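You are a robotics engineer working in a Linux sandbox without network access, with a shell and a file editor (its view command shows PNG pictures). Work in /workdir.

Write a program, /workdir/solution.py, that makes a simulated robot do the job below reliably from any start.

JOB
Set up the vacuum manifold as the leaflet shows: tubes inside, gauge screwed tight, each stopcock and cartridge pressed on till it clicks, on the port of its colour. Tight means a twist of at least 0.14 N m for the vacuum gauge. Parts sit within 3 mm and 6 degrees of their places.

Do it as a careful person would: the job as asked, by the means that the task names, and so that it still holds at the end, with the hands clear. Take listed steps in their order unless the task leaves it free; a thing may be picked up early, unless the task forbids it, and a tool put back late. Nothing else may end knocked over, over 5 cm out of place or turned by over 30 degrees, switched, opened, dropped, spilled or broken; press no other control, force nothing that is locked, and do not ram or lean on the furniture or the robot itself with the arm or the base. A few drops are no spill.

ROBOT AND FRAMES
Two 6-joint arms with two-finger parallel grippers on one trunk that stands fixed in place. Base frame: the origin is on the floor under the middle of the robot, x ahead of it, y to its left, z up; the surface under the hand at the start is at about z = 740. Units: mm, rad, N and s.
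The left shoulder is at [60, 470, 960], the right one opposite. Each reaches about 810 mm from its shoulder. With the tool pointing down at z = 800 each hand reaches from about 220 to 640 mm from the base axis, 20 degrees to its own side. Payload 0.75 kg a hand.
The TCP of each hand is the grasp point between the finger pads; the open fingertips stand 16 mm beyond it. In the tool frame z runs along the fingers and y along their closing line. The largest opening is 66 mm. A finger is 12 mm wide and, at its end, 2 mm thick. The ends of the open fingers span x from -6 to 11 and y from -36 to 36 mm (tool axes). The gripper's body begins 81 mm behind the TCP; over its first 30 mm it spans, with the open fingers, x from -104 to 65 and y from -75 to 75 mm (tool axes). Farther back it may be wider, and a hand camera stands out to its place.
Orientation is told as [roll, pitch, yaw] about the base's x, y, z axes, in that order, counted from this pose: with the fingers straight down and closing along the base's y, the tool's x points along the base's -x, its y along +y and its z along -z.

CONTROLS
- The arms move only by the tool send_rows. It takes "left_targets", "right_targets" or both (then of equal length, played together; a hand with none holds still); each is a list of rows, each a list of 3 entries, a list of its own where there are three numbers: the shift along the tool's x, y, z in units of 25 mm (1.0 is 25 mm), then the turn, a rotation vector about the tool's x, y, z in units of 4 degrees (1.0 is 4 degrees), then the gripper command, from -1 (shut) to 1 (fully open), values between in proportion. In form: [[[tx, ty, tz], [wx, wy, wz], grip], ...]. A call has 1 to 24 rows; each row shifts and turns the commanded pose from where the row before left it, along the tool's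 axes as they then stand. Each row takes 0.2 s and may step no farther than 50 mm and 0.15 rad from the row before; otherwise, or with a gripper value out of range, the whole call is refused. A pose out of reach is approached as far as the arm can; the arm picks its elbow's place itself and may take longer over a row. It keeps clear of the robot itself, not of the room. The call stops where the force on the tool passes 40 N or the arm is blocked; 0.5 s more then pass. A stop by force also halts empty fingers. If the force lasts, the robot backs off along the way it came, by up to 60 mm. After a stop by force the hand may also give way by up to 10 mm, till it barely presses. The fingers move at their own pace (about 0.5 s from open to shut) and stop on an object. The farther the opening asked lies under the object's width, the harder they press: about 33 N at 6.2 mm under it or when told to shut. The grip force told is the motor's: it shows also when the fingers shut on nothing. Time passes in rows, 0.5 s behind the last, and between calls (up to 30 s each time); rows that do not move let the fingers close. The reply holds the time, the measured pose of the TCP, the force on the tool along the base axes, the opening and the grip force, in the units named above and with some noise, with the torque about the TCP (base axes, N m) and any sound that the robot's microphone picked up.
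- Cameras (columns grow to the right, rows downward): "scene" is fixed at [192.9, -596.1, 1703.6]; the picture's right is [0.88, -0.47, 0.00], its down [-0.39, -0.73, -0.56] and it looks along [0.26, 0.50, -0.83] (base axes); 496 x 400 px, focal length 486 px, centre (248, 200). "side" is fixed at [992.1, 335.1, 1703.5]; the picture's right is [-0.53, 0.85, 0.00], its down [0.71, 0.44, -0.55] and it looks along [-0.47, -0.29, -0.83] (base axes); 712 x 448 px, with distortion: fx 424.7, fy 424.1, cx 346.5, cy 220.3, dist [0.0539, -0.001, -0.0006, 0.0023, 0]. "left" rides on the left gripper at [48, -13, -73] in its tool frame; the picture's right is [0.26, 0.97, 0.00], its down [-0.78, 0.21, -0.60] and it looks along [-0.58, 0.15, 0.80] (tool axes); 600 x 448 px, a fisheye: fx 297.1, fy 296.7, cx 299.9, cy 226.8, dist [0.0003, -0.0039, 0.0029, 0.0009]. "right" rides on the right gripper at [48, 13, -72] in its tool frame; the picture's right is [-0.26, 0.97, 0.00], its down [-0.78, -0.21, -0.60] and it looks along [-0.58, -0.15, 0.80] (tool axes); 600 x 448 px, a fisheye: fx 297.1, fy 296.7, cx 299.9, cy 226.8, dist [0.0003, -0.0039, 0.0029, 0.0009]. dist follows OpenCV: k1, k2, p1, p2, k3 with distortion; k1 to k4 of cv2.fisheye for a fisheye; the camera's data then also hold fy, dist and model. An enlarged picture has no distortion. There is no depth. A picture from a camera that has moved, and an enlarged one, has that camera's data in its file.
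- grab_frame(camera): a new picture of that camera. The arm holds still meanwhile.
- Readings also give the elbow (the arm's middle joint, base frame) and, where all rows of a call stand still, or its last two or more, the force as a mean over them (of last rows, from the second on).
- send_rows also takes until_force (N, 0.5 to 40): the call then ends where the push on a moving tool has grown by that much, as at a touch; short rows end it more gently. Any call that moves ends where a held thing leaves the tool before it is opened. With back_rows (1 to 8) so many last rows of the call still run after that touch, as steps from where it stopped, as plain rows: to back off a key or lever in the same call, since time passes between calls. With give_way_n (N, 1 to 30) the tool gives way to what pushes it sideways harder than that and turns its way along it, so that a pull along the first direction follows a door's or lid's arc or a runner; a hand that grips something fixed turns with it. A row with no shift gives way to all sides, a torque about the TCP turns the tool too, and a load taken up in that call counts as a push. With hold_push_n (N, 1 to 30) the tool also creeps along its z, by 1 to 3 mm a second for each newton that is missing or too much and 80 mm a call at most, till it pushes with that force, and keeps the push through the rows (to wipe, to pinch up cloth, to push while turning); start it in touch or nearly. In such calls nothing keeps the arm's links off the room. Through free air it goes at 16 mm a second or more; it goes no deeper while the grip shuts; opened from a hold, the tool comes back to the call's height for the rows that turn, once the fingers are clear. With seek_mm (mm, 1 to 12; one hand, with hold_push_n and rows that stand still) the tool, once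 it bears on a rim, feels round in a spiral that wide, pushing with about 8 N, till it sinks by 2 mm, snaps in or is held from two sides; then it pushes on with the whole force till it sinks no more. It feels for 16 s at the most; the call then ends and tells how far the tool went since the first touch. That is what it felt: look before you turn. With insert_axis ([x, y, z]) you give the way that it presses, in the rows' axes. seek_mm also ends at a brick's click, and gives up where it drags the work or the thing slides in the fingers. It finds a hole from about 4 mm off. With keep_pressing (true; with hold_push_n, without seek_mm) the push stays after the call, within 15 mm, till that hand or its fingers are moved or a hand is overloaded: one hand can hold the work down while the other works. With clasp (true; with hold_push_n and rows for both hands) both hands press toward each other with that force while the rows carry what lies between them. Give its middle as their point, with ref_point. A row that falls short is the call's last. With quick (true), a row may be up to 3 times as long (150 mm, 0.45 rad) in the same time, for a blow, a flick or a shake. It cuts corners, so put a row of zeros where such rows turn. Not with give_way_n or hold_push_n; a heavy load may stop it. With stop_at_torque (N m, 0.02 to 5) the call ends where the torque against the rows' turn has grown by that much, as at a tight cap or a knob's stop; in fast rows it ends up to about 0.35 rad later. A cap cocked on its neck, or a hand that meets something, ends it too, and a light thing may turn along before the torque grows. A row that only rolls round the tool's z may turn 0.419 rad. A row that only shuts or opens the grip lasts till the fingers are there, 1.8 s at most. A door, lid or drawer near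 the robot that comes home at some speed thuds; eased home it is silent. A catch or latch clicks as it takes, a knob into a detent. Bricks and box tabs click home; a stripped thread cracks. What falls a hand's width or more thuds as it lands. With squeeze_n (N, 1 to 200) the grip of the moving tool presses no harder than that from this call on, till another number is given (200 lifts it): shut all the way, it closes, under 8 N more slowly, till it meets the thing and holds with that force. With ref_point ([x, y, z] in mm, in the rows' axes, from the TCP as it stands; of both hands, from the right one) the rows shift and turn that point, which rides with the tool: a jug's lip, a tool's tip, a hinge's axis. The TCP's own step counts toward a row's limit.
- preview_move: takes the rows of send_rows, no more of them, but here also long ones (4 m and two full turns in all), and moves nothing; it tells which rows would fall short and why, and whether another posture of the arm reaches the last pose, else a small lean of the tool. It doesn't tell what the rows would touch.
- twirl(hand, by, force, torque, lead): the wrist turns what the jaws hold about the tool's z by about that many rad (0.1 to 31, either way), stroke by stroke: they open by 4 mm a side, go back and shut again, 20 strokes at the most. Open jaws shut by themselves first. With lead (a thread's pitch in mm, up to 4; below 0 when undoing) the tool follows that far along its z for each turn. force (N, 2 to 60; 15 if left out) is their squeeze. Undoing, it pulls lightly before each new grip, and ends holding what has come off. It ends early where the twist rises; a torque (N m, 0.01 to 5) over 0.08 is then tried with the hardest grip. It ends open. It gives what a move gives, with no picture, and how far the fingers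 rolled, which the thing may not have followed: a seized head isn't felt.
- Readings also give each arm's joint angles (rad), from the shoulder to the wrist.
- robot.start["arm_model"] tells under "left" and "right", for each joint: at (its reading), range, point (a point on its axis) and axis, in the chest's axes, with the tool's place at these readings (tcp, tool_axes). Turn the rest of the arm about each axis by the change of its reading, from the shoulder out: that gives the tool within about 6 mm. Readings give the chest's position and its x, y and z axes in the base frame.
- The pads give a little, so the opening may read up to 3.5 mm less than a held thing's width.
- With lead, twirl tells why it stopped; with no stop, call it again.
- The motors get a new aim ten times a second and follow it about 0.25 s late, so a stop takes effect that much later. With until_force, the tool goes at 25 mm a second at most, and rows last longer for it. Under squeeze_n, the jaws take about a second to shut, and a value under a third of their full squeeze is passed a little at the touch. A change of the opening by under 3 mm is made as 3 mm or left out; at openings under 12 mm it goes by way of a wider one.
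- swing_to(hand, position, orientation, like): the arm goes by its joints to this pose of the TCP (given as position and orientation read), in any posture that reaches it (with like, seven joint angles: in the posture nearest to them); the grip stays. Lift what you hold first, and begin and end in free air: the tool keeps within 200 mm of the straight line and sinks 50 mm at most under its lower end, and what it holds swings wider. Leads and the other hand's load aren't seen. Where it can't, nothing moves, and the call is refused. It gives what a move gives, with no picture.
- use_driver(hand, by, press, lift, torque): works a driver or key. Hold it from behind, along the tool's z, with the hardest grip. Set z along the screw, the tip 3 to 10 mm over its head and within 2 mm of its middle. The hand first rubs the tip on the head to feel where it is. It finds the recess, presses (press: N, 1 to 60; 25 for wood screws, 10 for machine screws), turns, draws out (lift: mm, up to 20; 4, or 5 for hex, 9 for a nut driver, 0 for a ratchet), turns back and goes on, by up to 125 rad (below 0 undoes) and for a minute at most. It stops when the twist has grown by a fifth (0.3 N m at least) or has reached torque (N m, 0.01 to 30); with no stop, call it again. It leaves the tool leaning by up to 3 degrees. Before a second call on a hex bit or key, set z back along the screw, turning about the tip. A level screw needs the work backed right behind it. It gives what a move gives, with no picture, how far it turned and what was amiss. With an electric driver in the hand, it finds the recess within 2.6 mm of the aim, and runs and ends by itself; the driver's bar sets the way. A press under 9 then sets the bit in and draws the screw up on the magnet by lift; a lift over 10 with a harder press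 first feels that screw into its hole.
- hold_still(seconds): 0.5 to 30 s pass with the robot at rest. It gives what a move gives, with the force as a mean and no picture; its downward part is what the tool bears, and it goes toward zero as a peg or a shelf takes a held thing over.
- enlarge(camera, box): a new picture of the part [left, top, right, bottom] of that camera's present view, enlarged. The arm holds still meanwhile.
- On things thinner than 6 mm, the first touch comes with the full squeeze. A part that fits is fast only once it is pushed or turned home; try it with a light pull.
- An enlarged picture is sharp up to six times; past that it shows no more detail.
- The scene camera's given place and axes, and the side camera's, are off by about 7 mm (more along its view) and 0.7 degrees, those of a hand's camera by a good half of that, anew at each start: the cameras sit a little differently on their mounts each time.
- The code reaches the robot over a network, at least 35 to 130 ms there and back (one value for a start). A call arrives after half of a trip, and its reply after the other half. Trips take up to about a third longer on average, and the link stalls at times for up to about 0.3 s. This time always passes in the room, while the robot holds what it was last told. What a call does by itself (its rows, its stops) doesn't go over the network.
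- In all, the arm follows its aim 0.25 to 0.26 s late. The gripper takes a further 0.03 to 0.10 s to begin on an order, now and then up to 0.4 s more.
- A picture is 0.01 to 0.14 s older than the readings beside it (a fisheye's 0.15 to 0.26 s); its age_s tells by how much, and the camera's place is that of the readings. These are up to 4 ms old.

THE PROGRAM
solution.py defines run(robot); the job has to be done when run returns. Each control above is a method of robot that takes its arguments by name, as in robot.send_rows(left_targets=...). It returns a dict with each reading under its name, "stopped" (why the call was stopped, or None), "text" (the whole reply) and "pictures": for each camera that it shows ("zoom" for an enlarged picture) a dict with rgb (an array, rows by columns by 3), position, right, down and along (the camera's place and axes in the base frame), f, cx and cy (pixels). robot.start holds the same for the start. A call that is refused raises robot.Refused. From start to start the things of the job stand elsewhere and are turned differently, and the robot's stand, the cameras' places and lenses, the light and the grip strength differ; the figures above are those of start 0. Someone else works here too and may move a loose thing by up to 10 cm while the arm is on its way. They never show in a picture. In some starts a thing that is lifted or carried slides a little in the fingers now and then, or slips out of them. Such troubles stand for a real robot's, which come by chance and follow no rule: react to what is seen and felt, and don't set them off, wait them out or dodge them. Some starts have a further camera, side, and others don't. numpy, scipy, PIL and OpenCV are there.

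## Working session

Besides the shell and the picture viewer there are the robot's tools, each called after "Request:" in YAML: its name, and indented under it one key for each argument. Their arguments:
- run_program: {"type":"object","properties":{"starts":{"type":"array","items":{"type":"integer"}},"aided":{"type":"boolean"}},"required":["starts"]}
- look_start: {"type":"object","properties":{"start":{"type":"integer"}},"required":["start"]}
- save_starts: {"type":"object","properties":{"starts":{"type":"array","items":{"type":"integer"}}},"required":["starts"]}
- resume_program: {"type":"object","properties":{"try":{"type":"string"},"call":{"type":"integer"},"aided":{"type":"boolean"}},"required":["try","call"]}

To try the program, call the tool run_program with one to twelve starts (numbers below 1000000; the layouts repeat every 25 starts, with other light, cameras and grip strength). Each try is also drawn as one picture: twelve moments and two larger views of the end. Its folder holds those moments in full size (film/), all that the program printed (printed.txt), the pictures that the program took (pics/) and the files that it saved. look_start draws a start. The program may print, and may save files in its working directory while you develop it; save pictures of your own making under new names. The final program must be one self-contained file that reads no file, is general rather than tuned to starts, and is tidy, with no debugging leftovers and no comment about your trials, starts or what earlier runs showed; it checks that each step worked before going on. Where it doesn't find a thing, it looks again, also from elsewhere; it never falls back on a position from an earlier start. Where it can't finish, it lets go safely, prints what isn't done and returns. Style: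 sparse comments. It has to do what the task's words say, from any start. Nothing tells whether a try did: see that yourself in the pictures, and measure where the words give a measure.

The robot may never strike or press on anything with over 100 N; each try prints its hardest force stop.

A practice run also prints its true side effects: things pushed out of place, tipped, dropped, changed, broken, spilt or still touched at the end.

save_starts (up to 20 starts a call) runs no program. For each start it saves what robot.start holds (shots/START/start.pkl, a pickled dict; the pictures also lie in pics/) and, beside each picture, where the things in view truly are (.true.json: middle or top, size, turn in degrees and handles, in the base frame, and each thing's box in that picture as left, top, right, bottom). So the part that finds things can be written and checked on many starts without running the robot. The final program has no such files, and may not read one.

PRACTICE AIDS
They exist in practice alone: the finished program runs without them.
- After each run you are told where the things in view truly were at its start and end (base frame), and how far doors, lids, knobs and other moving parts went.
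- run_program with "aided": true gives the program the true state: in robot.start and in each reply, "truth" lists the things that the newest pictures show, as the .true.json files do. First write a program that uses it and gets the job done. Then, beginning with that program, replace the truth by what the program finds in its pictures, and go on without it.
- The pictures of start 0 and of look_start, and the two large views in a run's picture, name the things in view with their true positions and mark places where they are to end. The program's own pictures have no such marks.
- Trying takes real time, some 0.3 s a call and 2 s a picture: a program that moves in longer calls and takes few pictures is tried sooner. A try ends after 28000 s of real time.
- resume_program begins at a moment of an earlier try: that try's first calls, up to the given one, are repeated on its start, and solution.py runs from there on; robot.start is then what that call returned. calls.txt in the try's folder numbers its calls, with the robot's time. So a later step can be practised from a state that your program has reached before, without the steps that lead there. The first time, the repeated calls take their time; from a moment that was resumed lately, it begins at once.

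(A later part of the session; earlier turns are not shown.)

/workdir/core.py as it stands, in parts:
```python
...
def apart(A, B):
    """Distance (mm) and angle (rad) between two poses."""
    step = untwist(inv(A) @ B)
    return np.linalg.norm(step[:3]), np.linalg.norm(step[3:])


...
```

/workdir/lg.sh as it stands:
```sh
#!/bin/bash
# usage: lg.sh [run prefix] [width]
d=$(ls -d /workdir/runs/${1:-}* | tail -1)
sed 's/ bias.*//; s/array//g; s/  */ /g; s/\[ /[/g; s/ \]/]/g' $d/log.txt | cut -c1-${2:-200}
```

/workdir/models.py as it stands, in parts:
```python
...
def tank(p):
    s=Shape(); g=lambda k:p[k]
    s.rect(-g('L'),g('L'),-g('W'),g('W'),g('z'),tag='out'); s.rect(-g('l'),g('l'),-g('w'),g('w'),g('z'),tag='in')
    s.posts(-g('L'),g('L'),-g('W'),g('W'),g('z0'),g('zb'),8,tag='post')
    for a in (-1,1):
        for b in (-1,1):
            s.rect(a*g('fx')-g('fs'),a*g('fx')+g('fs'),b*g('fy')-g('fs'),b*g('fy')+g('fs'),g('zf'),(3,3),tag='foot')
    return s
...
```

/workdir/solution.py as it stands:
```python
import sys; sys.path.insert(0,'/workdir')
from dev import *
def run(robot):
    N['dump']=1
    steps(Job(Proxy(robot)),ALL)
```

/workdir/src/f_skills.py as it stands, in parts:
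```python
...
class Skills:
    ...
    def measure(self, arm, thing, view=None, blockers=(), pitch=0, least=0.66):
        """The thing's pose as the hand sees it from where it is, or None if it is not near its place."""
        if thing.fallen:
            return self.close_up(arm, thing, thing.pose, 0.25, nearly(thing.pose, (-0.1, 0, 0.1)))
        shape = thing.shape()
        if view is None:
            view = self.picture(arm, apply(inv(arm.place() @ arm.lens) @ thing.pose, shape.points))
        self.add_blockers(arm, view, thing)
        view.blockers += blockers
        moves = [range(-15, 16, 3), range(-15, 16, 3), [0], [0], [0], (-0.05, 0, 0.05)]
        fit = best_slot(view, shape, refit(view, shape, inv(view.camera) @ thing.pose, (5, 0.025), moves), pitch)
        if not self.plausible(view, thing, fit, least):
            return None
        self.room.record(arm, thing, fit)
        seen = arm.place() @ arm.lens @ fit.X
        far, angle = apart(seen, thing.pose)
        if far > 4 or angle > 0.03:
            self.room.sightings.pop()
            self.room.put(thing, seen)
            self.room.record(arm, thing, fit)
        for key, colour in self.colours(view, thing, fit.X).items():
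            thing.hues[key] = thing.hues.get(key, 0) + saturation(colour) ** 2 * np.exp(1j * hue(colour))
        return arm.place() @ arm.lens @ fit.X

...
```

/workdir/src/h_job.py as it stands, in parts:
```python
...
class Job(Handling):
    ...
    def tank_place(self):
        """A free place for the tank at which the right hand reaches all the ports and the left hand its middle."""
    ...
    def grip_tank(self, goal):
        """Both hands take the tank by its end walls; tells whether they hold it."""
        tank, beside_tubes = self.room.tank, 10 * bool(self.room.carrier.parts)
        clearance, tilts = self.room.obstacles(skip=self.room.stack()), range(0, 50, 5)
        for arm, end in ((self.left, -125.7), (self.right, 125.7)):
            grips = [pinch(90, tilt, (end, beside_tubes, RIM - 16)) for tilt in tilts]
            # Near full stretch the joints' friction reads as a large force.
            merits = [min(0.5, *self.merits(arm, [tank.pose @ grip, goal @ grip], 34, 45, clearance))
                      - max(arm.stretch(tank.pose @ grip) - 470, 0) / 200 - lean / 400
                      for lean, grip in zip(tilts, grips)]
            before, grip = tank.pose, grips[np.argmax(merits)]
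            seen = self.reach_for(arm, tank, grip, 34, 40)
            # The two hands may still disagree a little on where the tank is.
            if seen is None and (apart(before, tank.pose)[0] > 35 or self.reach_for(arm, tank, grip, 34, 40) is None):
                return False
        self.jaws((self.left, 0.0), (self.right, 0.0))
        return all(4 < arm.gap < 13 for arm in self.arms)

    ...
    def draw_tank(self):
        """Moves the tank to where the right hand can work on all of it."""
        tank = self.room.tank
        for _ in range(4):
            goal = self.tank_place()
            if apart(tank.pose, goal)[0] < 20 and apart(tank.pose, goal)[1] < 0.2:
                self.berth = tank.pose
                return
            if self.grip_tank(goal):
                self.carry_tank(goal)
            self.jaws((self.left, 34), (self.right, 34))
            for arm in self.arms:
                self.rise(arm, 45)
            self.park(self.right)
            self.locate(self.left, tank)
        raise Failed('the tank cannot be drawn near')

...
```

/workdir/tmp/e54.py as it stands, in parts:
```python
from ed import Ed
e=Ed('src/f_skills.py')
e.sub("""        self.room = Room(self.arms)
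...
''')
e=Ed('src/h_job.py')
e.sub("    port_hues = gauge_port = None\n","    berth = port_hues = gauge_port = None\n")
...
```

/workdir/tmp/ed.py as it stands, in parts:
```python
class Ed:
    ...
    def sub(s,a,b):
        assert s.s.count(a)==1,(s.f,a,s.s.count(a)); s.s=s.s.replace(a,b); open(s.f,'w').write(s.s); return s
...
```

```bash
cd /workdir; sed -n 1,110p src/g_handling.py; ./lg.sh 060_start145 170 | head -45
```

```text
# ---------------------------------------------------------------- handling

HEADINGS = np.arange(-180, 180, 10.0)
ASIDE = [(0, 0), (0, 0), (0, 1), (0, -1), (1, 0), (-1, 0)]  # offsets of the aim from try to try


def pinch(heading, tilt, point):
    """The tool's pose that pinches this point."""
    return tool(heading, tilt, point) @ shift(z=-PINCH)


class Handling(Skills):
    """Taking things, checking how they sit in the fingers, and setting them into others."""

    @staticmethod
    def merits(arm, poses, opening, rise, clearance):
        """How well the hand gets to each pose of the tool and up from it."""
        points, merits = hand_points(opening, arm.lens[:3, 3]), []
        for T in poses:
            merit = min(arm.ease(T), arm.ease(shift(z=rise) @ T), 1.0)
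            if merit > -0.3:
                merit = min(merit, (clearance(apply(T, points)) - 2) / 6)
            merits.append(merit - abs(wrap(yaw_of(T) + 180 - arm.bearing(T[:3, 3]))) / 600)
        return np.array(merits)

    def reach_for(self, arm, thing, local, opening, rise):
        """Brings the open fingers round a point of the thing; gives the thing's pose, or None if it has been moved."""
        before = thing.pose
        self.travel(arm, shift(z=rise) @ before @ local, OPEN)
        seen = self.measure(arm, thing)
        if seen is None or apart(before, thing.pose)[0] > 7:
            self.locate(arm, thing)
            seen = None
        if apart(before, thing.pose)[0] > 10 or apart(before, thing.pose)[1] > 0.08:
            return None
        if seen is None:
            seen = thing.pose
            self.travel(arm, shift(z=rise) @ seen @ local, OPEN)
        arm.grip = opening
        self.slide(arm, shift(z=rise - 4) @ seen @ local, step=3)
        self.slide(arm, seen @ local, step=6)
        closer = self.measure(arm, thing)
        seen = seen if closer is None or apart(closer @ local, seen @ local)[0] > 5 else closer
        self.settle(arm, seen @ local, tolerance=1.0, tries=4)
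        return seen

    def close_on(self, arm, thing, stand, point, width, corners):
        """Shuts the fingers on a thing at the pose stand, and tells whether they hold it."""
        self.jaws((arm, 0.0))
        if not width - 5 < arm.gap < width + 4:
            self.jaws((arm, width + 12))
            return False
        held = inv(arm.place()) @ stand
        arm.held = Held(thing, stand, shift(y=-apply(held, point)[1]) @ held, point, corners)
        return True

    def rise(self, arm, height, step=8.0):
        here = arm.place()
        self.slide(arm, self.raised(arm, here, here[2, 3] + height), step, free=False)

    def back_off(self, arm):
        """Rises till the hand and what it holds are clear of everything."""
        clearance, points, here = self.room.obstacles(), arm.outline(), arm.place()
        heights = range(0, 161, 20)
        self.rise(arm, next((h for h in heights if clearance(apply(shift(z=h) @ here, points)) > 15), heights[-1]))

    def sink(self, arm):
        """Goes straight down till the hand or what it holds meets something."""
        clearance, points, here = self.room.obstacles(), arm.outline(), arm.place()
        self.rise(arm, next(h for h in itertools.count(0, -2) if clearance(apply(shift(z=h) @ here, points)) < 1), 5)

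    def inspect(self, arm, view=None):
        """Measures how the held thing sits in the fingers; tells whether it was seen there."""
        held = arm.held
        if view is None:
            view = self.picture(arm, apply(inv(arm.lens) @ held.pose, held.corners))
        view.blockers = view.blockers[:1]
        across = unit(held.pose[1, :3] * [1, 1, 0])
        frame = pose(np.c_[np.cross(across, UP), across, UP], held.point)
        moves = [range(-8, 9, 2), [0], range(-16, 11, 2), [0], np.arange(-0.3, 0.31, 0.04), [0]]
        fit = refit(view, held.shape, inv(arm.lens) @ held.pose, (3, 0.6, 3, 0.015, 0.06, 0.015), moves, frame)
        slid = apart(arm.lens @ fit.X @ frame, held.pose @ frame)[0] > 6
        if fit.score < (0.7 if slid else 0.55) or fit.count < 20:
            return False
        turn = lever_turn(view, fit.X) if held.shape is STOPCOCK.shape else None
        held.pose = arm.lens @ fit.X @ spin(turn or 0.0)
        return True

    def present(self, arm, thing, seat, heights):
        """Brings the held thing over its seat in the other, lower after each look; gives the seat's pose."""
        steady = False
        for leeway in (7, 12, 20):
            goal = thing.pose @ seat
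            for i, height in enumerate(heights):
                over = shift(z=height) @ goal @ inv(arm.held.pose)
                if i:
                    self.slide(arm, over, step=5)
                else:
                    self.travel(arm, over)
                self.inspect(arm)
                seen = self.measure(arm, thing)
                if not i and (not steady if seen is None else apart(seen @ seat, goal)[0] > leeway):
                    break
                goal = goal if seen is None else seen @ seat
            else:
                return goal
            steady = apart(self.locate(arm, thing) @ seat, goal)[0] < 4
        raise Failed(f'the {thing.name} is not seen past the {arm.held.name}')

    def align(self, arm, goal, height, tolerance=1.0):
[0] ===== prepare
[3] jaws [('left', 66.0, 66.0, 0.1, ([330.3, 423.5, 984.])), ('right', 66.0, 66.0, 0.1, ([329.7, -422. , 983.5]))]
[4] travel left [355.9 287.6 988.5] miss [-0.5 1.2 -0.6] 0.3 deg gap 66.0 str 416 q5 1.33
[5] lens left True 1.00 [46. -13.9 -69.1] [-31.1 -23.9 72.3] 0.3s
[6] travel left [353.7 285.5 990.5] miss [0.5 0. 0.3] 0.3 deg gap 66.0 str 417 q5 1.33
[7] hunt left tube carrier (([478.2, 403.7, 749.6]), -110.2, 'lean 5.5', '0.91 0.69') all 0.89/0.69 0.44/0.88 0.55/0.79 0.31/0.97 0.44/0.88 0.22/0.92 0.27/0.98 0.91/0.69 
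[7] best [(0.91, 6, 750, [])]
[7] hunt left lid None all 0.39/0.87 0.15/0.94 0.16/1.00 0.44/0.91 0.16/1.00 0.24/0.89 0.26/0.99 0.31/0.89 0.5s
[7] best [(0.44, 1, 745, [0.11, 0.03, 0.02, 0.06, 0.09])]
[7] hunt left tank None all 0.42/0.87 0.46/0.77 0.27/0.69 0.34/0.75 0.20/0.87 0.32/0.76 0.29/0.83 0.25/0.69 0.3s
[7] best [(0.46, 1, 733, [])]
[8] travel left [434.8 371.6 970.5] miss [-0.5 -0.2 -1.5] 0.1 deg gap 66.0 str 439 q5 1.29
[9] measure left tube carrier (([466.7, 366.5, 740.6]), -105.8, 'lean 0.2') sc 0.92 sh 1.00 n 530 d [2.2 -15.4 2.8] [-2.1 2.4 0.7] 0.3s
[10] travel left [533.7 305.5 990.5] miss [-0.3 0.5 -1.5] 0.4 deg gap 66.0 str 555 q5 1.61
[11] hunt left lid (([643.2, 355.3, 742.9]), -88.5, 'lean 0.7', '0.88 0.86') all 0.88/0.86 0.71/0.85 0.71/0.83 0.57/0.88 0.88/0.86 0.57/0.88 0.70/0.83 0.45/0.83 0.70/0.83
[11] best [(0.88, 1, 743, [0.59, 0.48, 0.54, 0.45])]
[11] hunt left tank None all 0.39/0.76 0.38/0.64 0.35/0.79 0.28/0.60 0.25/0.72 0.18/0.72 0.33/0.71 0.44/0.55 0.4s
[11] best [(0.39, 2, 743, [])]
[12] travel left [602.9 359.4 943.5] miss [-0.3 1. -2.1] 0.3 deg gap 66.0 str 581 q5 1.59
[13] measure left lid (([638.6, 343.9, 740.]), -90.2, 'lean 0.7') sc 0.95 sh 0.94 n 632 d [2.7 -4.5 -1.8] [-1.6 0.8 0.1] 0.1s
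[14] travel left [412.8 89. 990.5] miss [-0.6 -0.1 1.6] 0.4 deg gap 66.0 str 575 q5 1.71
[15] hunt left tank (([527.5, 31.1, 739.7]), -80.0, 'lean 1.0', '0.98 0.71') all 0.98/0.71 0.58/0.82 0.56/0.89 0.72/0.72 0.29/0.94 0.38/0.71 0.56/0.89 0.40/0.88 0.4s
[15] best [(0.98, 1, 740, [])]
[16] travel left [451.2 47.1 966.2] miss [-0.1 -1.1 -2.7] 0.3 deg gap 66.0 str 581 q5 1.50
[17] measure left tank (([522.6, 22.5, 740.]), -81.6, 'lean 0.5') sc 0.97 sh 0.87 n 499 d [4. 0.1 0.2] [0.6 -0.5 -0.6] 0.1s
[18] travel left [448.3 42. 966.2] miss [-0.4 -0.3 0.2] 0.2 deg gap 66.0 str 582 q5 1.49
[19] measure left tank (([521.3, 21.6, 739.7]), -81.7, 'lean 0.3') sc 0.97 sh 0.88 n 500 d [0.9 0.3 -0.2] [0.5 -0.2 -0.1] 0.1s
[20] travel left [329.9 422.9 990.] miss [0.7 -0. 1.6] 0.5 deg gap 66.0 str 359 q5 1.34
[21] travel right [356.3 -286.9 986.4] miss [-0.3 0.1 0.7] 0.3 deg gap 66.0 str 415 q5 1.32
[22] lens right True 0.99 [48. 12.3 -73.3] [-25.7 -33.6 100.5] 0.3s
[23] travel right [355.6 -287.1 986.6] miss [-0.2 0.9 0.6] 0.3 deg gap 66.0 str 415 q5 1.32
[24] hunt right stopcock rack (([382.8, -271. , 739.5]), -84.5, 'lean 1.4', '0.75 1.00') all 0.75/1.00 0.59/1.00 0.59/1.00 0.56/1.00 0.53/1.00 0.48/1.00 0.44/1.00 0.35/1.
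[24] best [(0.75, 1, 739, [0.36, 0.49, 0.55, 0.48, 0.58])]
[24] hunt right cartridge rack (([565.1, -306. , 740.1]), -99.8, 'lean 0.7', '0.93 1.00') all 0.93/1.00 0.74/0.98 0.77/0.97 0.93/1.00 0.46/0.75 0.52/0.85 0.52/1.00 0.73/0
[24] best [(0.93, 1, 740, [0.81, 0.57, 0.64, 0.67, 0.53])]
[24] hunt right tube rack None all 0.64/0.74 0.74/0.24 0.67/0.84 0.55/0.88 0.43/0.78 0.26/0.82 0.71/0.26 0.29/0.98 0.60/0.68 0.59/0.64 0.39/0.63 0.40/0.64 0.52/0.62 0.59/
[24] best [(0.67, 1, 723, [0.34, 0.31, 0.15, 0.18, 0.16])]
[25] travel right [341.6 -259. 920.9] miss [1.4 -0. 0.3] 0.2 deg gap 66.0 str 387 q5 1.11
[26] measure right stopcock rack (([378.3, -263.5, 739.7]), -84.8, 'lean 0.0') sc 0.90 sh 0.91 n 554 d [-1.9 0.7 0.1] [0. -0.1 0.3] 0.8s
[27] travel right [527.1 -297.9 927.9] miss [-0.5 -1.1 -2.] 0.2 deg gap 66.0 str 525 q5 1.36
[28] measure right cartridge rack (([564.2, -304.6, 740.]), -100.4, 'lean 0.2') sc 0.94 sh 0.88 n 671 d [0.8 0.2 -0.4] [-0.2 -0.4 -0.1] 0.2s
[29] travel right [535.6 -307.1 986.6] miss [-0.3 -0.1 3.6] 0.3 deg gap 66.0 str 552 q5 1.57
[30] hunt right tube rack (([669.7, -302.9, 743.2]), -93.6, 'lean 1.1', '0.81 0.86') all 0.80/0.86 0.64/0.30 0.63/0.97 0.73/0.68 0.81/0.86 0.23/0.53 0.34/0.89 0.64/0.98 0
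[30] best [(0.81, 1, 743, [0.05, 0.05, 0.05, 0.06, 0.05])]
[31] travel right [598.8 -296.9 919.2] miss [-0.4 -0.1 -1.7] 0.2 deg gap 66.0 str 550 q5 1.22
```

```bash
cd /workdir; ./lg.sh 060_start145 170 | sed -n 45,52p; ls runs/060_start145/ov | head -30; ./lg.sh 060_start145 170 | grep -n "right tank" | head -40
```

```text
[31] travel right [598.8 -296.9 919.2] miss [-0.4 -0.1 -1.7] 0.2 deg gap 66.0 str 550 q5 1.22
[32] measure right tube rack (([671.9, -301.1, 740.2]), -94.0, 'lean 0.1') sc 0.90 sh 0.81 n 560 d [-2. 0.4 -0.7] [-0. -0.1 -0.] 0.9s
[33] travel right [420.7 -7.2 944.1] miss [0.6 -0.4 -5.2] 0.6 deg gap 66.0 str 547 q5 1.11
[34] measure right tank (([527. , 24.2, 741.]), -79.7, 'lean 0.8') sc 0.72 sh 0.79 n 287 d [2.3 6.9 2.7] [0.3 0.6 2.6] 0.5s
[35] travel right [329.9 -423.1 990.] miss [1.4 -0.4 -1.] 0.3 deg gap 66.0 str 357 q5 1.31
[35] checkpoint prepare
[35] ===== draw_tank
[35] tank_place [320. 20. 740.] -80.0 0.8s
005_lens.jpg
007_hunt_lid.jpg
007_hunt_tank.jpg
007_hunt_tube_carrier.jpg
009_tube_carrier.jpg
011_hunt_lid.jpg
011_hunt_tank.jpg
013_lid.jpg
015_hunt_tank.jpg
017_tank.jpg
019_tank.jpg
022_lens.jpg
024_hunt_cartridge_rack.jpg
024_hunt_stopcock_rack.jpg
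024_hunt_tube_rack.jpg
026_stopcock_rack.jpg
028_cartridge_rack.jpg
030_hunt_tube_rack.jpg
032_tube_rack.jpg
034_tank.jpg
037_tank.jpg
040_tank.jpg
045_tank.jpg
047_tank.jpg
051_tank.jpg
062_tank.jpg
064_tank.jpg
067_tank.jpg
070_tank.jpg
073_tank.jpg
48:[34] measure right tank (([527. , 24.2, 741.]), -79.7, 'lean 0.8') sc 0.72 sh 0.79 n 287 d [2.3 6.9 2.7] [0.3 0.6 2.6] 0.5s
62:[45] measure right tank FAIL sc 0.64 sh 0.56 n 162 d [-0.2 -3.8 1.9] [-1.4 -0.1 0.2] 0.4s
64:[47] measure right tank (([526.3, 25.4, 740.1]), -79.7, 'lean 0.9') sc 0.68 sh 0.81 n 284 d [1. 0.2 -0.3] [0.1 0.9 0.9] 0.5s
68:[51] measure right tank FAIL sc 0.54 sh 0.51 n 113 d [14.2 13.5 0.1] [-0.1 -0.4 -2.3] 0.4s
88:[70] measure right tank (([524.4, 26.8, 742.2]), -80.9, 'lean 1.0') sc 0.70 sh 0.53 n 170 d [-1.2 -2.7 2.6] [-1.3 -0. -0.1] 0.4s
91:[73] measure right tank FAIL sc 0.49 sh 0.46 n 103 d [-0.3 -2.4 0.3] [-0.5 0.5 0.6] 0.4s
113:[94] measure right tank FAIL sc 0.61 sh 0.46 n 127 d [-3.9 -2.8 3.2] [-0.7 -0.3 0.2] 0.4s
115:[96] measure right tank (([526. , 25.1, 739.5]), -80.0, 'lean 0.9') sc 0.68 sh 0.80 n 289 d [1.4 -2.5 -0.8] [-0.3 1. 1.1] 0.5s
119:[100] measure right tank FAIL sc 0.53 sh 0.42 n 95 d [-1.4 -2.4 1.5] [-0.1 -0.1 0.2] 0.4s
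140:[120] measure right tank FAIL sc 0.63 sh 0.47 n 138 d [-2. -3.8 2.7] [-1.2 -0.5 -0.] 0.4s
142:[122] measure right tank (([526.4, 28.6, 740.8]), -80.5, 'lean 0.1') sc 0.69 sh 0.80 n 291 d [-2.6 -1.1 1.2] [-0.1 0.1 0.5] 0.5s
146:[126] measure right tank FAIL sc 0.51 sh 0.50 n 113 d [10.9 11.9 0.] [-0.4 0.2 0.1] 0.4s
171:[151] measure right tank (([528.1, 56.8, 740.3]), -81.9, 'lean 0.6') sc 0.69 sh 0.39 n 132 d [-28.1 7. 0.] [0.7 -0.7 -1.1] 0.4s
173:[153] measure right tank (([523.3, 58.3, 739.7]), -80.2, 'lean 0.4') sc 0.86 sh 0.80 n 391 d [-1.6 -4.8 -0.5] [0.3 0.3 1.4] 0.5s
175:[155] measure right tank (([524.3, 58.5, 739.4]), -79.9, 'lean 0.4') sc 0.76 sh 0.43 n 161 d [-1.1 -0.7 -0.7] [-0.3 0.5 0.9] 0.4s
178:[158] measure right tank (([523.5, 59.3, 741.]), -79.6, 'lean 0.6') sc 0.85 sh 0.34 n 112 d [-2.1 -1.8 1.6] [-0.4 0.8 0.9] 0.3s
201:[184] measure right tank (([339.7, 8. , 734.1]), -79.7, 'lean 2.9') sc 0.89 sh 0.46 n 197 d [-23.6 8.3 -6.] [2.5 -1.5 0.3] 0.4s
203:[186] measure right tank (([334.6, 10.1, 739.7]), -79.9, 'lean 0.2') sc 0.92 sh 0.84 n 451 d [-1.5 -0.7 0.6] [0.1 0.4 -0.2] 0.5s
205:[188] measure right tank (([335.6, 10.4, 738.5]), -79.6, 'lean 0.7') sc 0.91 sh 0.53 n 271 d [-0.3 0.9 -1.] [0.7 0.4 0.3] 0.4s
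208:[191] measure right tank (([335.2, 10.5, 736.3]), -79.9, 'lean 1.1') sc 0.92 sh 0.42 n 227 d [-0.6 0.5 -3.] [0.6 0.9 -0.1] 0.1s
227:[210] measure right tank (([333.9, 12. , 737.1]), -80.1, 'lean 2.6') sc 0.93 sh 0.46 n 212 d [-26.3 9.4 -2.6] [2.7 0.1 0.2] 0.5s
229:[212] measure right tank (([328.5, 10.6, 739.5]), -80.0, 'lean 0.1') sc 0.91 sh 0.85 n 464 d [0.1 -1.7 -0.3] [0. 0. 0.1] 0.6s
231:[214] measure right tank (([329.2, 11.4, 738.8]), -79.8, 'lean 0.5') sc 0.92 sh 0.52 n 275 d [-0.6 0.5 -0.9] [0.5 0.2 0.2] 0.3s
234:[217] measure right tank (([328.5, 11.7, 736.5]), -80.1, 'lean 1.0') sc 0.93 sh 0.42 n 237 d [-0.9 -0.1 -2.9] [0.5 0.9 -0.1] 0.1s
252:[235] measure right tank (([323.7, 12.3, 737.9]), -80.3, 'lean 2.7') sc 0.93 sh 0.46 n 213 d [-26.3 10.2 -1.9] [2.7 0. 0.1] 0.5s
254:[237] measure right tank (([317.9, 10.4, 739.9]), -80.2, 'lean 0.1') sc 0.91 sh 0.84 n 456 d [0.7 -2.1 0.1] [0.1 0. 0.1] 0.5s
256:[239] measure right tank (([318.4, 11.1, 739.6]), -80.2, 'lean 0.1') sc 0.84 sh 0.53 n 253 d [-0.5 0.3 -0.3] [0.1 0.1 0.] 0.4s
259:[242] measure right tank (([318. , 11.6, 736.4]), -80.3, 'lean 1.0') sc 0.93 sh 0.43 n 239 d [-0.9 -0.1 -3.4] [0.5 0.9 -0.1] 0.1s
279:[263] measure right tank (([322.9, 12.6, 737.5]), -80.1, 'lean 2.4') sc 0.93 sh 0.46 n 216 d [-26.2 9.6 -2.3] [2.4 0. 0.3] 0.5s
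281:[265] measure right tank (([318.3, 10.9, 739.9]), -80.2, 'lean 0.0') sc 0.92 sh 0.84 n 468 d [0.7 -1.3 0.2] [-0. -0. -0.1] 0.5s
283:[267] measure right tank (([318.7, 11.6, 739.7]), -80.2, 'lean 0.1') sc 0.83 sh 0.53 n 250 d [-0.5 0.3 -0.1] [0.1 0.1 0.] 0.4s
286:[270] measure right tank (([318.2, 12.3, 737.1]), -80.2, 'lean 1.0') sc 0.94 sh 0.42 n 233 d [-1.1 -0.1 -2.7] [0.5 0.9 0.] 0.1s
303:[287] measure right tank (([321.8, 13. , 737.8]), -80.4, 'lean 2.6') sc 0.92 sh 0.46 n 211 d [-25.8 9.7 -2.] [2.6 -0.1 0.2] 0.5s
305:[289] measure right tank (([316.9, 11.5, 740.2]), -80.4, 'lean 0.1') sc 0.93 sh 0.84 n 468 d [0.6 -1.3 0.5] [-0.1 -0.1 0.] 0.1s
307:[291] measure right tank (([317.9, 12.7, 739.2]), -80.2, 'lean 0.6') sc 0.91 sh 0.53 n 269 d [-0.9 0.9 -0.9] [0.6 0.2 0.2] 0.5s
310:[294] measure right tank (([316.7, 12.9, 737.2]), -80.4, 'lean 0.9') sc 0.93 sh 0.43 n 238 d [-1. -0.4 -2.7] [0.4 0.9 -0.] 0.1s
328:[312] measure right tank (([322.2, 13.2, 737.7]), -80.4, 'lean 2.6') sc 0.94 sh 0.45 n 218 d [-26. 10.3 -2.1] [2.6 -0. 0.1] 0.5s
330:[314] measure right tank (([317.1, 11.8, 740.4]), -80.4, 'lean 0.1') sc 0.93 sh 0.84 n 459 d [0.3 -1.6 0.7] [-0.1 -0. 0.1] 0.2s
332:[316] measure right tank (([317.3, 12.4, 739.3]), -80.4, 'lean 0.1') sc 0.90 sh 0.53 n 270 d [-0.5 -0.1 -0.8] [-0.1 0.1 0.] 0.5s
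335:[319] measure right tank (([317.5, 13.1, 737.1]), -80.5, 'lean 1.0') sc 0.91 sh 0.43 n 232 d [-1. 0.3 -2.7] [0.4 0.9 -0.] 0.4s
```

```bash
cd /workdir; python3 mont.py runs/060_start145/ov/034_tank.jpg runs/060_start145/ov/047_tank.jpg runs/060_start145/ov/070_tank.jpg runs/060_start145/ov/153_tank.jpg -o tmp/a.png -c 2 -s 520; sed -n '/^def refit/,$p' src/c_vision.py | head -110
```

```text
def refit(view, shape, X, sigma, moves, frame=np.eye(4)):
    """The best fit near X; long edges alone can hold a fit at a wrong place, so the moves round it are tried too."""
    fit, centre = Fit(view, shape, X, sigma, frame=frame), X
    moves = np.array([frame @ twist(move) @ inv(frame) for move in itertools.product(*moves)])
    for _ in range(2):
        if fit.score > 0.92:
            break
        guesses = best_guesses(view, shape, centre, centre @ moves, 4)
        fits = [fit] + [Fit(view, shape, guess, sigma, (7, 5, 4, 3, 3), frame) for guess in guesses]
        most = max(fit.total for fit in fits)
        merits = [(fit.score - 0.4) * fit.total / most - 0.003 * apart(fit.X @ frame, X @ frame)[0] for fit in fits]
        fit = fits[np.argmax(merits)]
        centre = fit.X
    return fit


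def best_slot(view, shape, fit, pitch):
    """A row of like parts also fits fairly well one place along or end for end, so those poses are compared."""
    others = [Fit(view, shape, fit.X @ spin(yaw) @ shift(x=x), (5, 0.025))
              for yaw in (0, 180) for x in (-pitch, 0, pitch) if pitch and fit.score < 0.9]
    return max([fit] + [other for other in others if other.score > fit.score + 0.05 and other.share > 0.5],
               key=lambda fit: fit.score)


def lever_turn(view, X):
    """How far a stopcock is turned from the pose X, by where its grey lever hides its body; None if that is unclear."""
    eye = inv(X)[:3, 3]
    angle, z = np.meshgrid(np.arctan2(eye[1], eye[0]) + np.arcsin(np.linspace(-0.9, 0.9, 48)), np.linspace(10, 33, 30))
    points = np.c_[7 * np.cos(angle.ravel()), 7 * np.sin(angle.ravel()), z.ravel()]
    points = points[view.sees(apply(X, points))]
    if len(points) < 300:
        return None
    rgb = view.sample(view.project(apply(X, points))[None], view.rgb)[0] + 4
    tints = rgb / rgb.sum(1, keepdims=True) - 1 / 3
    body = np.median(tints, axis=0)
    grey = np.clip(1 - 2 * tints @ body / (body @ body + 1e-9), -0.5, 0.5)
    turns = np.arange(-50, 50.1, 0.5)
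    merits = [LEVER.hides(apply(spin(-turn), points), apply(spin(-turn), eye), 0) @ grey for turn in turns]
    merits = np.convolve(merits, np.hanning(11) / 5, 'same')
    return turns[merits.argmax()] if merits.max() > max(0.7 * grey.clip(0).sum(), 15) else None


def saturation(rgb):
    return 1 - (rgb.min() + 4) / (rgb.max() + 4)


def hue(rgb):
    return np.arctan2(np.sqrt(3) * (rgb[1] - rgb[2]), 2 * rgb[0] - rgb[1] - rgb[2])
```

View /workdir/tmp/a.png

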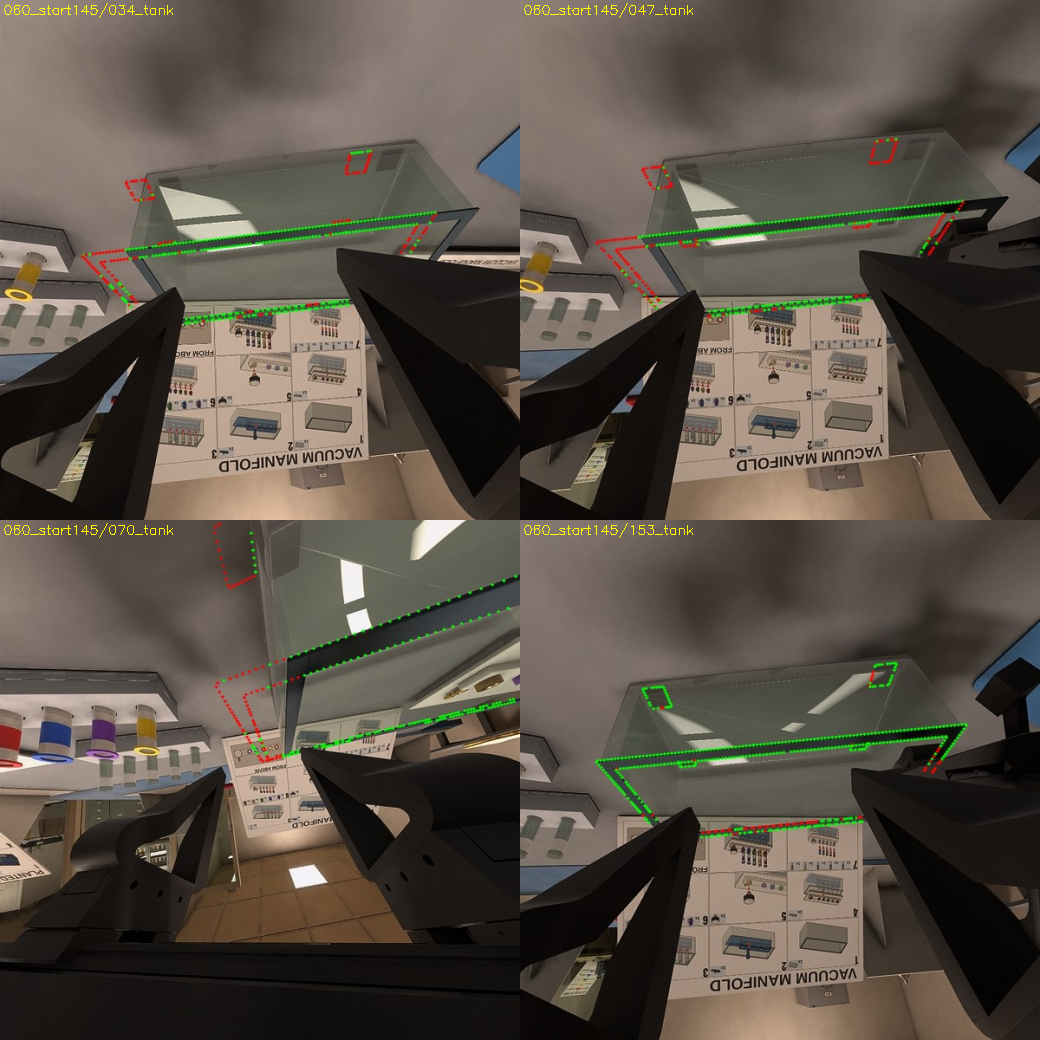

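```bash
cd /workdir; cat lg.sh; ls runs | sed 's/_start.*//' | uniq -c | tail -12; for r in $(ls runs | grep -E '^0(4[5-9]|5[0-9]|60)_'); do f=runs/$r/printed.txt; [ -f $f ] || continue; l=$(./lg.sh $r 170 2>/dev/null | grep -m1 -E "(measure|hunt) right tank \("); [ -n "$l" ] && echo "$r $l" | cut -c1-150; done | awk '!s[substr($1,5)]++' | sed -E 's/measure right tank //; s/, .lean [0-9.]+.//' | head -90
```

```text
#!/bin/bash
# usage: lg.sh [run prefix] [width]
d=$(ls -d /workdir/runs/${1:-}* | tail -1)
sed 's/ bias.*//; s/array//g; s/  */ /g; s/\[ /[/g; s/ \]/]/g' $d/log.txt | cut -c1-${2:-200}
      1 048
     12 049
      1 050
      4 051
      4 052
     12 053
      6 055
     12 056
     12 057
     12 058
      4 059
     12 060
050_start20 [41] (([531.9, 37.3, 739.4]), -80.3) sc 0.92 sh 0.71 n 347 d [-28.3 5.3 0.1] [0.2 0.5 2.6] 0.6s
051_start14 [40] (([505. , 2.7, 739.2]), -86.4) sc 0.98 sh 0.80 n 462 d [-2.1 5.2 -0.9] [0.2 0.1 0.6] 0.1s
051_start22 [34] (([533.7, 60.8, 740.4]), -74.1) sc 0.96 sh 0.80 n 421 d [-4. -7.3 -0.1] [0.2 -0.1 -0.3] 0.4s
051_start24 [34] (([508.8, 53.5, 739.3]), -92.7) sc 0.93 sh 0.74 n 365 d [-7.4 5.3 -0.3] [0.8 -0. 0.7] 0.4s
052_start45 [34] (([530.8, 37.7, 740.5]), -80.4) sc 0.91 sh 0.73 n 366 d [-26.9 5.4 2.2] [0.5 0.3 2.3] 0.6s
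052_start49 [34] (([508.9, 52.9, 739.]), -92.6) sc 0.93 sh 0.71 n 343 d [-8.1 5.4 -1.] [0.7 -0.1 0.6] 0.3s
053_start63 [34] (([484.9, 53.7, 740.9]), -76.0) sc 0.84 sh 0.79 n 370 d [-5. -0.5 1.] [0.4 -0.1 -0.1] 0.7s
053_start64 [34] (([506.4, 3.5, 739.2]), -86.4) sc 0.97 sh 0.82 n 455 d [-5.7 4.4 -0.8] [0.1 0.2 0.6] 0.4s
053_start65 [39] (([530.9, 51.2, 740.7]), -107.7) sc 0.98 sh 0.77 n 458 d [-8.4 -23.4 -0.3] [0.3 0.5 2.] 0.7s
053_start66 [40] (([503.9, 66.6, 738.4]), -112.2) sc 0.94 sh 0.78 n 384 d [-21.8 5.7 -1.9] [0.5 0.1 1.6] 0.6s
053_start67 [40] (([471.3, 50.8, 739.5]), -64.5) sc 0.94 sh 0.81 n 440 d [-0.7 -2.7 -1.3] [0.4 0. -0.] 0.1s
053_start68 [34] (([513.2, 22.5, 740.]), -84.1) sc 0.94 sh 0.81 n 407 d [14.8 2.2 -0.7] [-0. -0.4 -2.6] 0.4s
053_start69 [40] (([518.3, 56.1, 739.9]), -105.9) sc 0.97 sh 0.77 n 407 d [-6.1 3.1 0.8] [0.2 0.4 -0.4] 0.4s
053_start70 [34] (([530.4, 37.8, 739.9]), -80.1) sc 0.92 sh 0.78 n 393 d [-25.6 5.7 1.] [0.2 0.3 2.5] 0.6s
053_start71 [34] (([478.9, 70.7, 740.6]), -74.5) sc 0.94 sh 0.73 n 371 d [-5.2 8.9 0.6] [0.3 0.1 -0.] 0.4s
053_start72 [34] (([533.5, 59.6, 740.3]), -74.1) sc 0.93 sh 0.86 n 451 d [-3.6 -9.5 -0.9] [0.2 -0.3 0.4] 0.4s
053_start73 [34] (([480.7, 72.7, 740.2]), -68.3) sc 0.94 sh 0.75 n 383 d [-4.6 13.1 1.2] [0.3 0. 1.1] 0.4s
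053_start74 [44] (([507.9, 52.4, 738.6]), -92.7) sc 0.93 sh 0.76 n 365 d [-6.1 2.2 -2.5] [0.4 -0.1 0.6] 0.4s
055_start113 [34] (([483. , 57. , 740.3]), -75.7) sc 0.86 sh 0.81 n 392 d [-0.7 0.3 0.3] [0.5 -0.1 0.2] 0.6s
055_start114 [34] (([506.2, 2.7, 739.3]), -86.3) sc 0.99 sh 0.83 n 487 d [-4.9 5.1 -0.6] [0.1 0.1 0.7] 0.3s
055_start115 [34] (([531.8, 51.2, 740.7]), -107.6) sc 0.98 sh 0.84 n 502 d [-8.4 -23.6 -1.1] [0.2 0.4 2.2] 0.6s
055_start116 [40] (([503.2, 66.9, 738.4]), -112.1) sc 0.93 sh 0.77 n 388 d [-21.3 6.7 -2.2] [0.5 0.1 1.6] 0.6s
055_start117 [40] (([470.9, 50.6, 739.5]), -64.2) sc 0.89 sh 0.81 n 425 d [-2.4 -0.5 -0.5] [0.6 -0. -0.2] 0.6s
055_start120 [34] (([531.1, 37.6, 740.5]), -80.3) sc 0.94 sh 0.72 n 373 d [-25.3 3.2 1.8] [0.3 0.3 2.3] 0.6s
057_start125 [34] (([468.6, 66. , 740.7]), -68.4) sc 0.89 sh 0.79 n 392 d [1.1 4.3 1.4] [0.4 0.1 0.4] 0.7s
057_start126 [34] (([450.5, 58.9, 741.5]), -75.9) sc 0.98 sh 0.82 n 453 d [-5.4 4.4 3.3] [0.5 0.5 -1.] 0.1s
057_start127 [34] (([475.7, 23.3, 739.3]), -81.7) sc 0.99 sh 0.82 n 475 d [-14.3 -4.8 0.3] [0.3 0.1 1.3] 0.4s
057_start128 [34] (([529.1, 37. , 740.6]), -71.0) sc 0.89 sh 0.82 n 383 d [23.6 8.5 1.1] [0.6 -0.5 -2.4] 0.7s
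057_start129 [34] (([474.3, 54.6, 740.2]), -75.9) sc 0.98 sh 0.83 n 464 d [-3.8 -2.3 -1.6] [0.1 -0.2 -0.] 0.1s
057_start130 [34] (([487.4, 64.5, 740.9]), -88.4) sc 0.92 sh 0.84 n 433 d [7.7 -8.1 0.9] [0.2 0.1 -0.7] 0.7s
057_start131 [34] (([518.2, 48.5, 740.6]), -94.9) sc 0.98 sh 0.79 n 413 d [-9.6 0.1 2.2] [0.4 0.3 0.2] 0.4s
057_start132 [34] (([467.2, 4.6, 739.9]), -95.1) sc 0.98 sh 0.78 n 442 d [-0. 1.8 -1.7] [0.4 -0.2 0.6] 0.1s
057_start133 [34] (([512.3, 65. , 739.5]), -61.4) sc 0.93 sh 0.81 n 416 d [1.8 1.9 -1.5] [-0.1 -0.2 -0.2] 0.7s
057_start134 [34] (([501.4, 39.1, 740.1]), -71.8) sc 0.91 sh 0.74 n 365 d [6. 12.5 1.7] [0.1 0. -0.4] 0.7s
057_start135 [34] (([540.6, 45.5, 739.9]), -100.4) sc 0.91 sh 0.79 n 365 d [6.7 21.2 -0.5] [0.6 -0.2 -1.3] 0.6s
057_start136 [34] (([460.1, 22.3, 739.5]), -91.6) sc 0.88 sh 0.88 n 456 d [-1.6 -16.9 -1.8] [0.2 -0. 0.4] 0.8s
059_start137 [34] (([481.6, 57.8, 740.4]), -101.1) sc 0.95 sh 0.82 n 423 d [-3.7 0.2 1.7] [0.4 0.2 -0.3] 0.1s
059_start138 [40] (([484.8, 56.5, 740.6]), -75.8) sc 0.91 sh 0.77 n 392 d [-2.5 -0.4 -0.1] [0.6 -0. 0.1] 0.5s
059_start139 [50] (([500.6, -3.8, 738.8]), -86.6) sc 0.91 sh 0.89 n 480 d [3.8 -6.5 -2.1] [-0. 0. 0.1] 0.5s
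059_start161 [34] (([461.1, 22.3, 740.1]), -91.8) sc 0.90 sh 0.86 n 458 d [-4.8 -15.7 -1.4] [0.1 0. 0.3] 0.5s
060_start140 [34] (([530.9, 51.1, 740.3]), -107.5) sc 0.98 sh 0.80 n 479 d [-8.4 -22.5 -1.4] [0.2 0.4 1.9] 0.5s
060_start141 [40] (([504.4, 66.7, 738.9]), -112.1) sc 0.89 sh 0.80 n 375 d [-25.5 6.7 -0.6] [0.7 0.2 1.8] 0.4s
060_start142 [40] (([471.3, 50.6, 739.7]), -64.2) sc 0.87 sh 0.81 n 408 d [-0.8 -1.3 -0.5] [0.5 0. 0.3] 0.6s
060_start143 [34] (([513.7, 23.7, 739.9]), -84.1) sc 0.93 sh 0.82 n 409 d [14.9 4.3 -0.1] [0.1 -0.2 -2.4] 0.3s
060_start144 [34] (([518.2, 55.4, 740.2]), -105.8) sc 0.96 sh 0.88 n 468 d [-4.8 5.4 1.2] [0.5 0.5 -0.7] 0.3s
060_start145 [34] (([527. , 24.2, 741.]), -79.7) sc 0.72 sh 0.79 n 287 d [2.3 6.9 2.7] [0.3 0.6 2.6] 0.5s
060_start146 [34] (([478.4, 70.8, 740.5]), -74.7) sc 0.93 sh 0.80 n 389 d [-3.2 8.2 -0.4] [0.4 -0. 0.1] 0.3s
060_start147 [34] (([534.5, 61.5, 740.4]), -74.1) sc 0.92 sh 0.79 n 418 d [-1.8 -6.2 -0.4] [0.6 -0.1 0.3] 0.3s
060_start148 [34] (([481.3, 72.3, 740.8]), -68.6) sc 0.92 sh 0.74 n 370 d [-4.9 12.3 1.5] [0.3 0. 1.2] 0.3s
060_start149 [36] (([508.2, 52.4, 739.6]), -92.8) sc 0.94 sh 0.71 n 350 d [-5.3 2.8 -0.7] [0.6 -0.2 0.7] 0.3s
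060_start150 [34] (([468.1, 65.3, 740.4]), -68.7) sc 0.87 sh 0.81 n 397 d [1.4 2.4 0.8] [0.4 -0. 0.6] 0.5s
```

```bash
cd /workdir; cp -r src tmp/src_v11; PYTHONPATH=tmp python3 - <<'E'
from ed import Ed
Ed('src/f_skills.py').sub("""        moves = [range(-15, 16, 3), range(-15, 16, 3), [0], [0], [0], (-0.05, 0, 0.05)]
""","""        along = 51 if thing is self.room.tank else 15
        moves = [range(-along, along + 1, 3), range(-15, 16, 3), [0], [0], [0], (-0.05, 0, 0.05)]
""")
Ed('src/h_job.py').sub("""        for _ in range(4):
            goal = self.tank_place()
            if apart(tank.pose, goal)[0] < 20 and apart(tank.pose, goal)[1] < 0.2:""","""        for leeway in (20, 20, 35, 45):
            goal = self.tank_place()
            if apart(tank.pose, goal)[0] < leeway and apart(tank.pose, goal)[1] < 0.2:""")
Ed('src/h_job.py').sub("apart(before, tank.pose)[0] > 35 or","apart(before, tank.pose)[0] > 45 or")
E
./build.sh; cat tmp/tanksol.py; sed -n '/^def best_guesses/,/^def refit/p' src/c_vision.py
```

```text
import sys; sys.path.insert(0,'/workdir')
from dev import *
import dev
_c=Skills.call
def c2(s,name,**k):
    r=_c(s,name,**k)
    if name=='send_rows' and 'left_targets' in k and 'right_targets' in k:
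        q=s.left.reply
        log('  two',len(k['left_targets']),q.get('stopped'),[(np.array(q[x+'_position']),np.array(q[x+'_contact_force']),q[x+'_finger_gap']) for x in('left','right')],'q5',round(s.left.q[4],2),round(s.right.q[4],2),'q4',round(s.left.q[3],2),round(s.right.q[3],2),'str %.0f %.0f'%(s.left.stretch(s.left.place()),s.right.stretch(s.right.place())))
    return r
Skills.call=c2
def run(robot):
    steps(Job(Proxy(robot)),ALL[:2])
def best_guesses(view, shape, X, guesses, count):
    """Of many poses of a shape near X, those whose edges fall best on the picture's."""
    maps = np.pad(edge_maps(cv2.pyrDown(view.image), 10.0), ((0, 0), (1, 1), (1, 1)))
    points, _, normals, weights, _ = view.edges(shape, X)
    bins, merits = direction_bins(normals), []
    for guess in guesses:
        i, j = (view.project(apply(guess, points)) / 2 + 1.5).astype(int).clip(0, np.array(maps.shape[:0:-1]) - 1).T
        merits.append(maps[bins, j, i] @ weights)
    return [guesses[i] for i in np.argsort(merits)[::-1][:count]]


def refit(view, shape, X, sigma, moves, frame=np.eye(4)):
```

```bash
cd /workdir; cp tmp/tanksol.py solution.py; rm -rf runs/05[0-8]_*/pics runs/05[0-8]_*/pk; df -h . | tail -1
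```

```text
/dev/vda        252G   39G   43G  48% /
```

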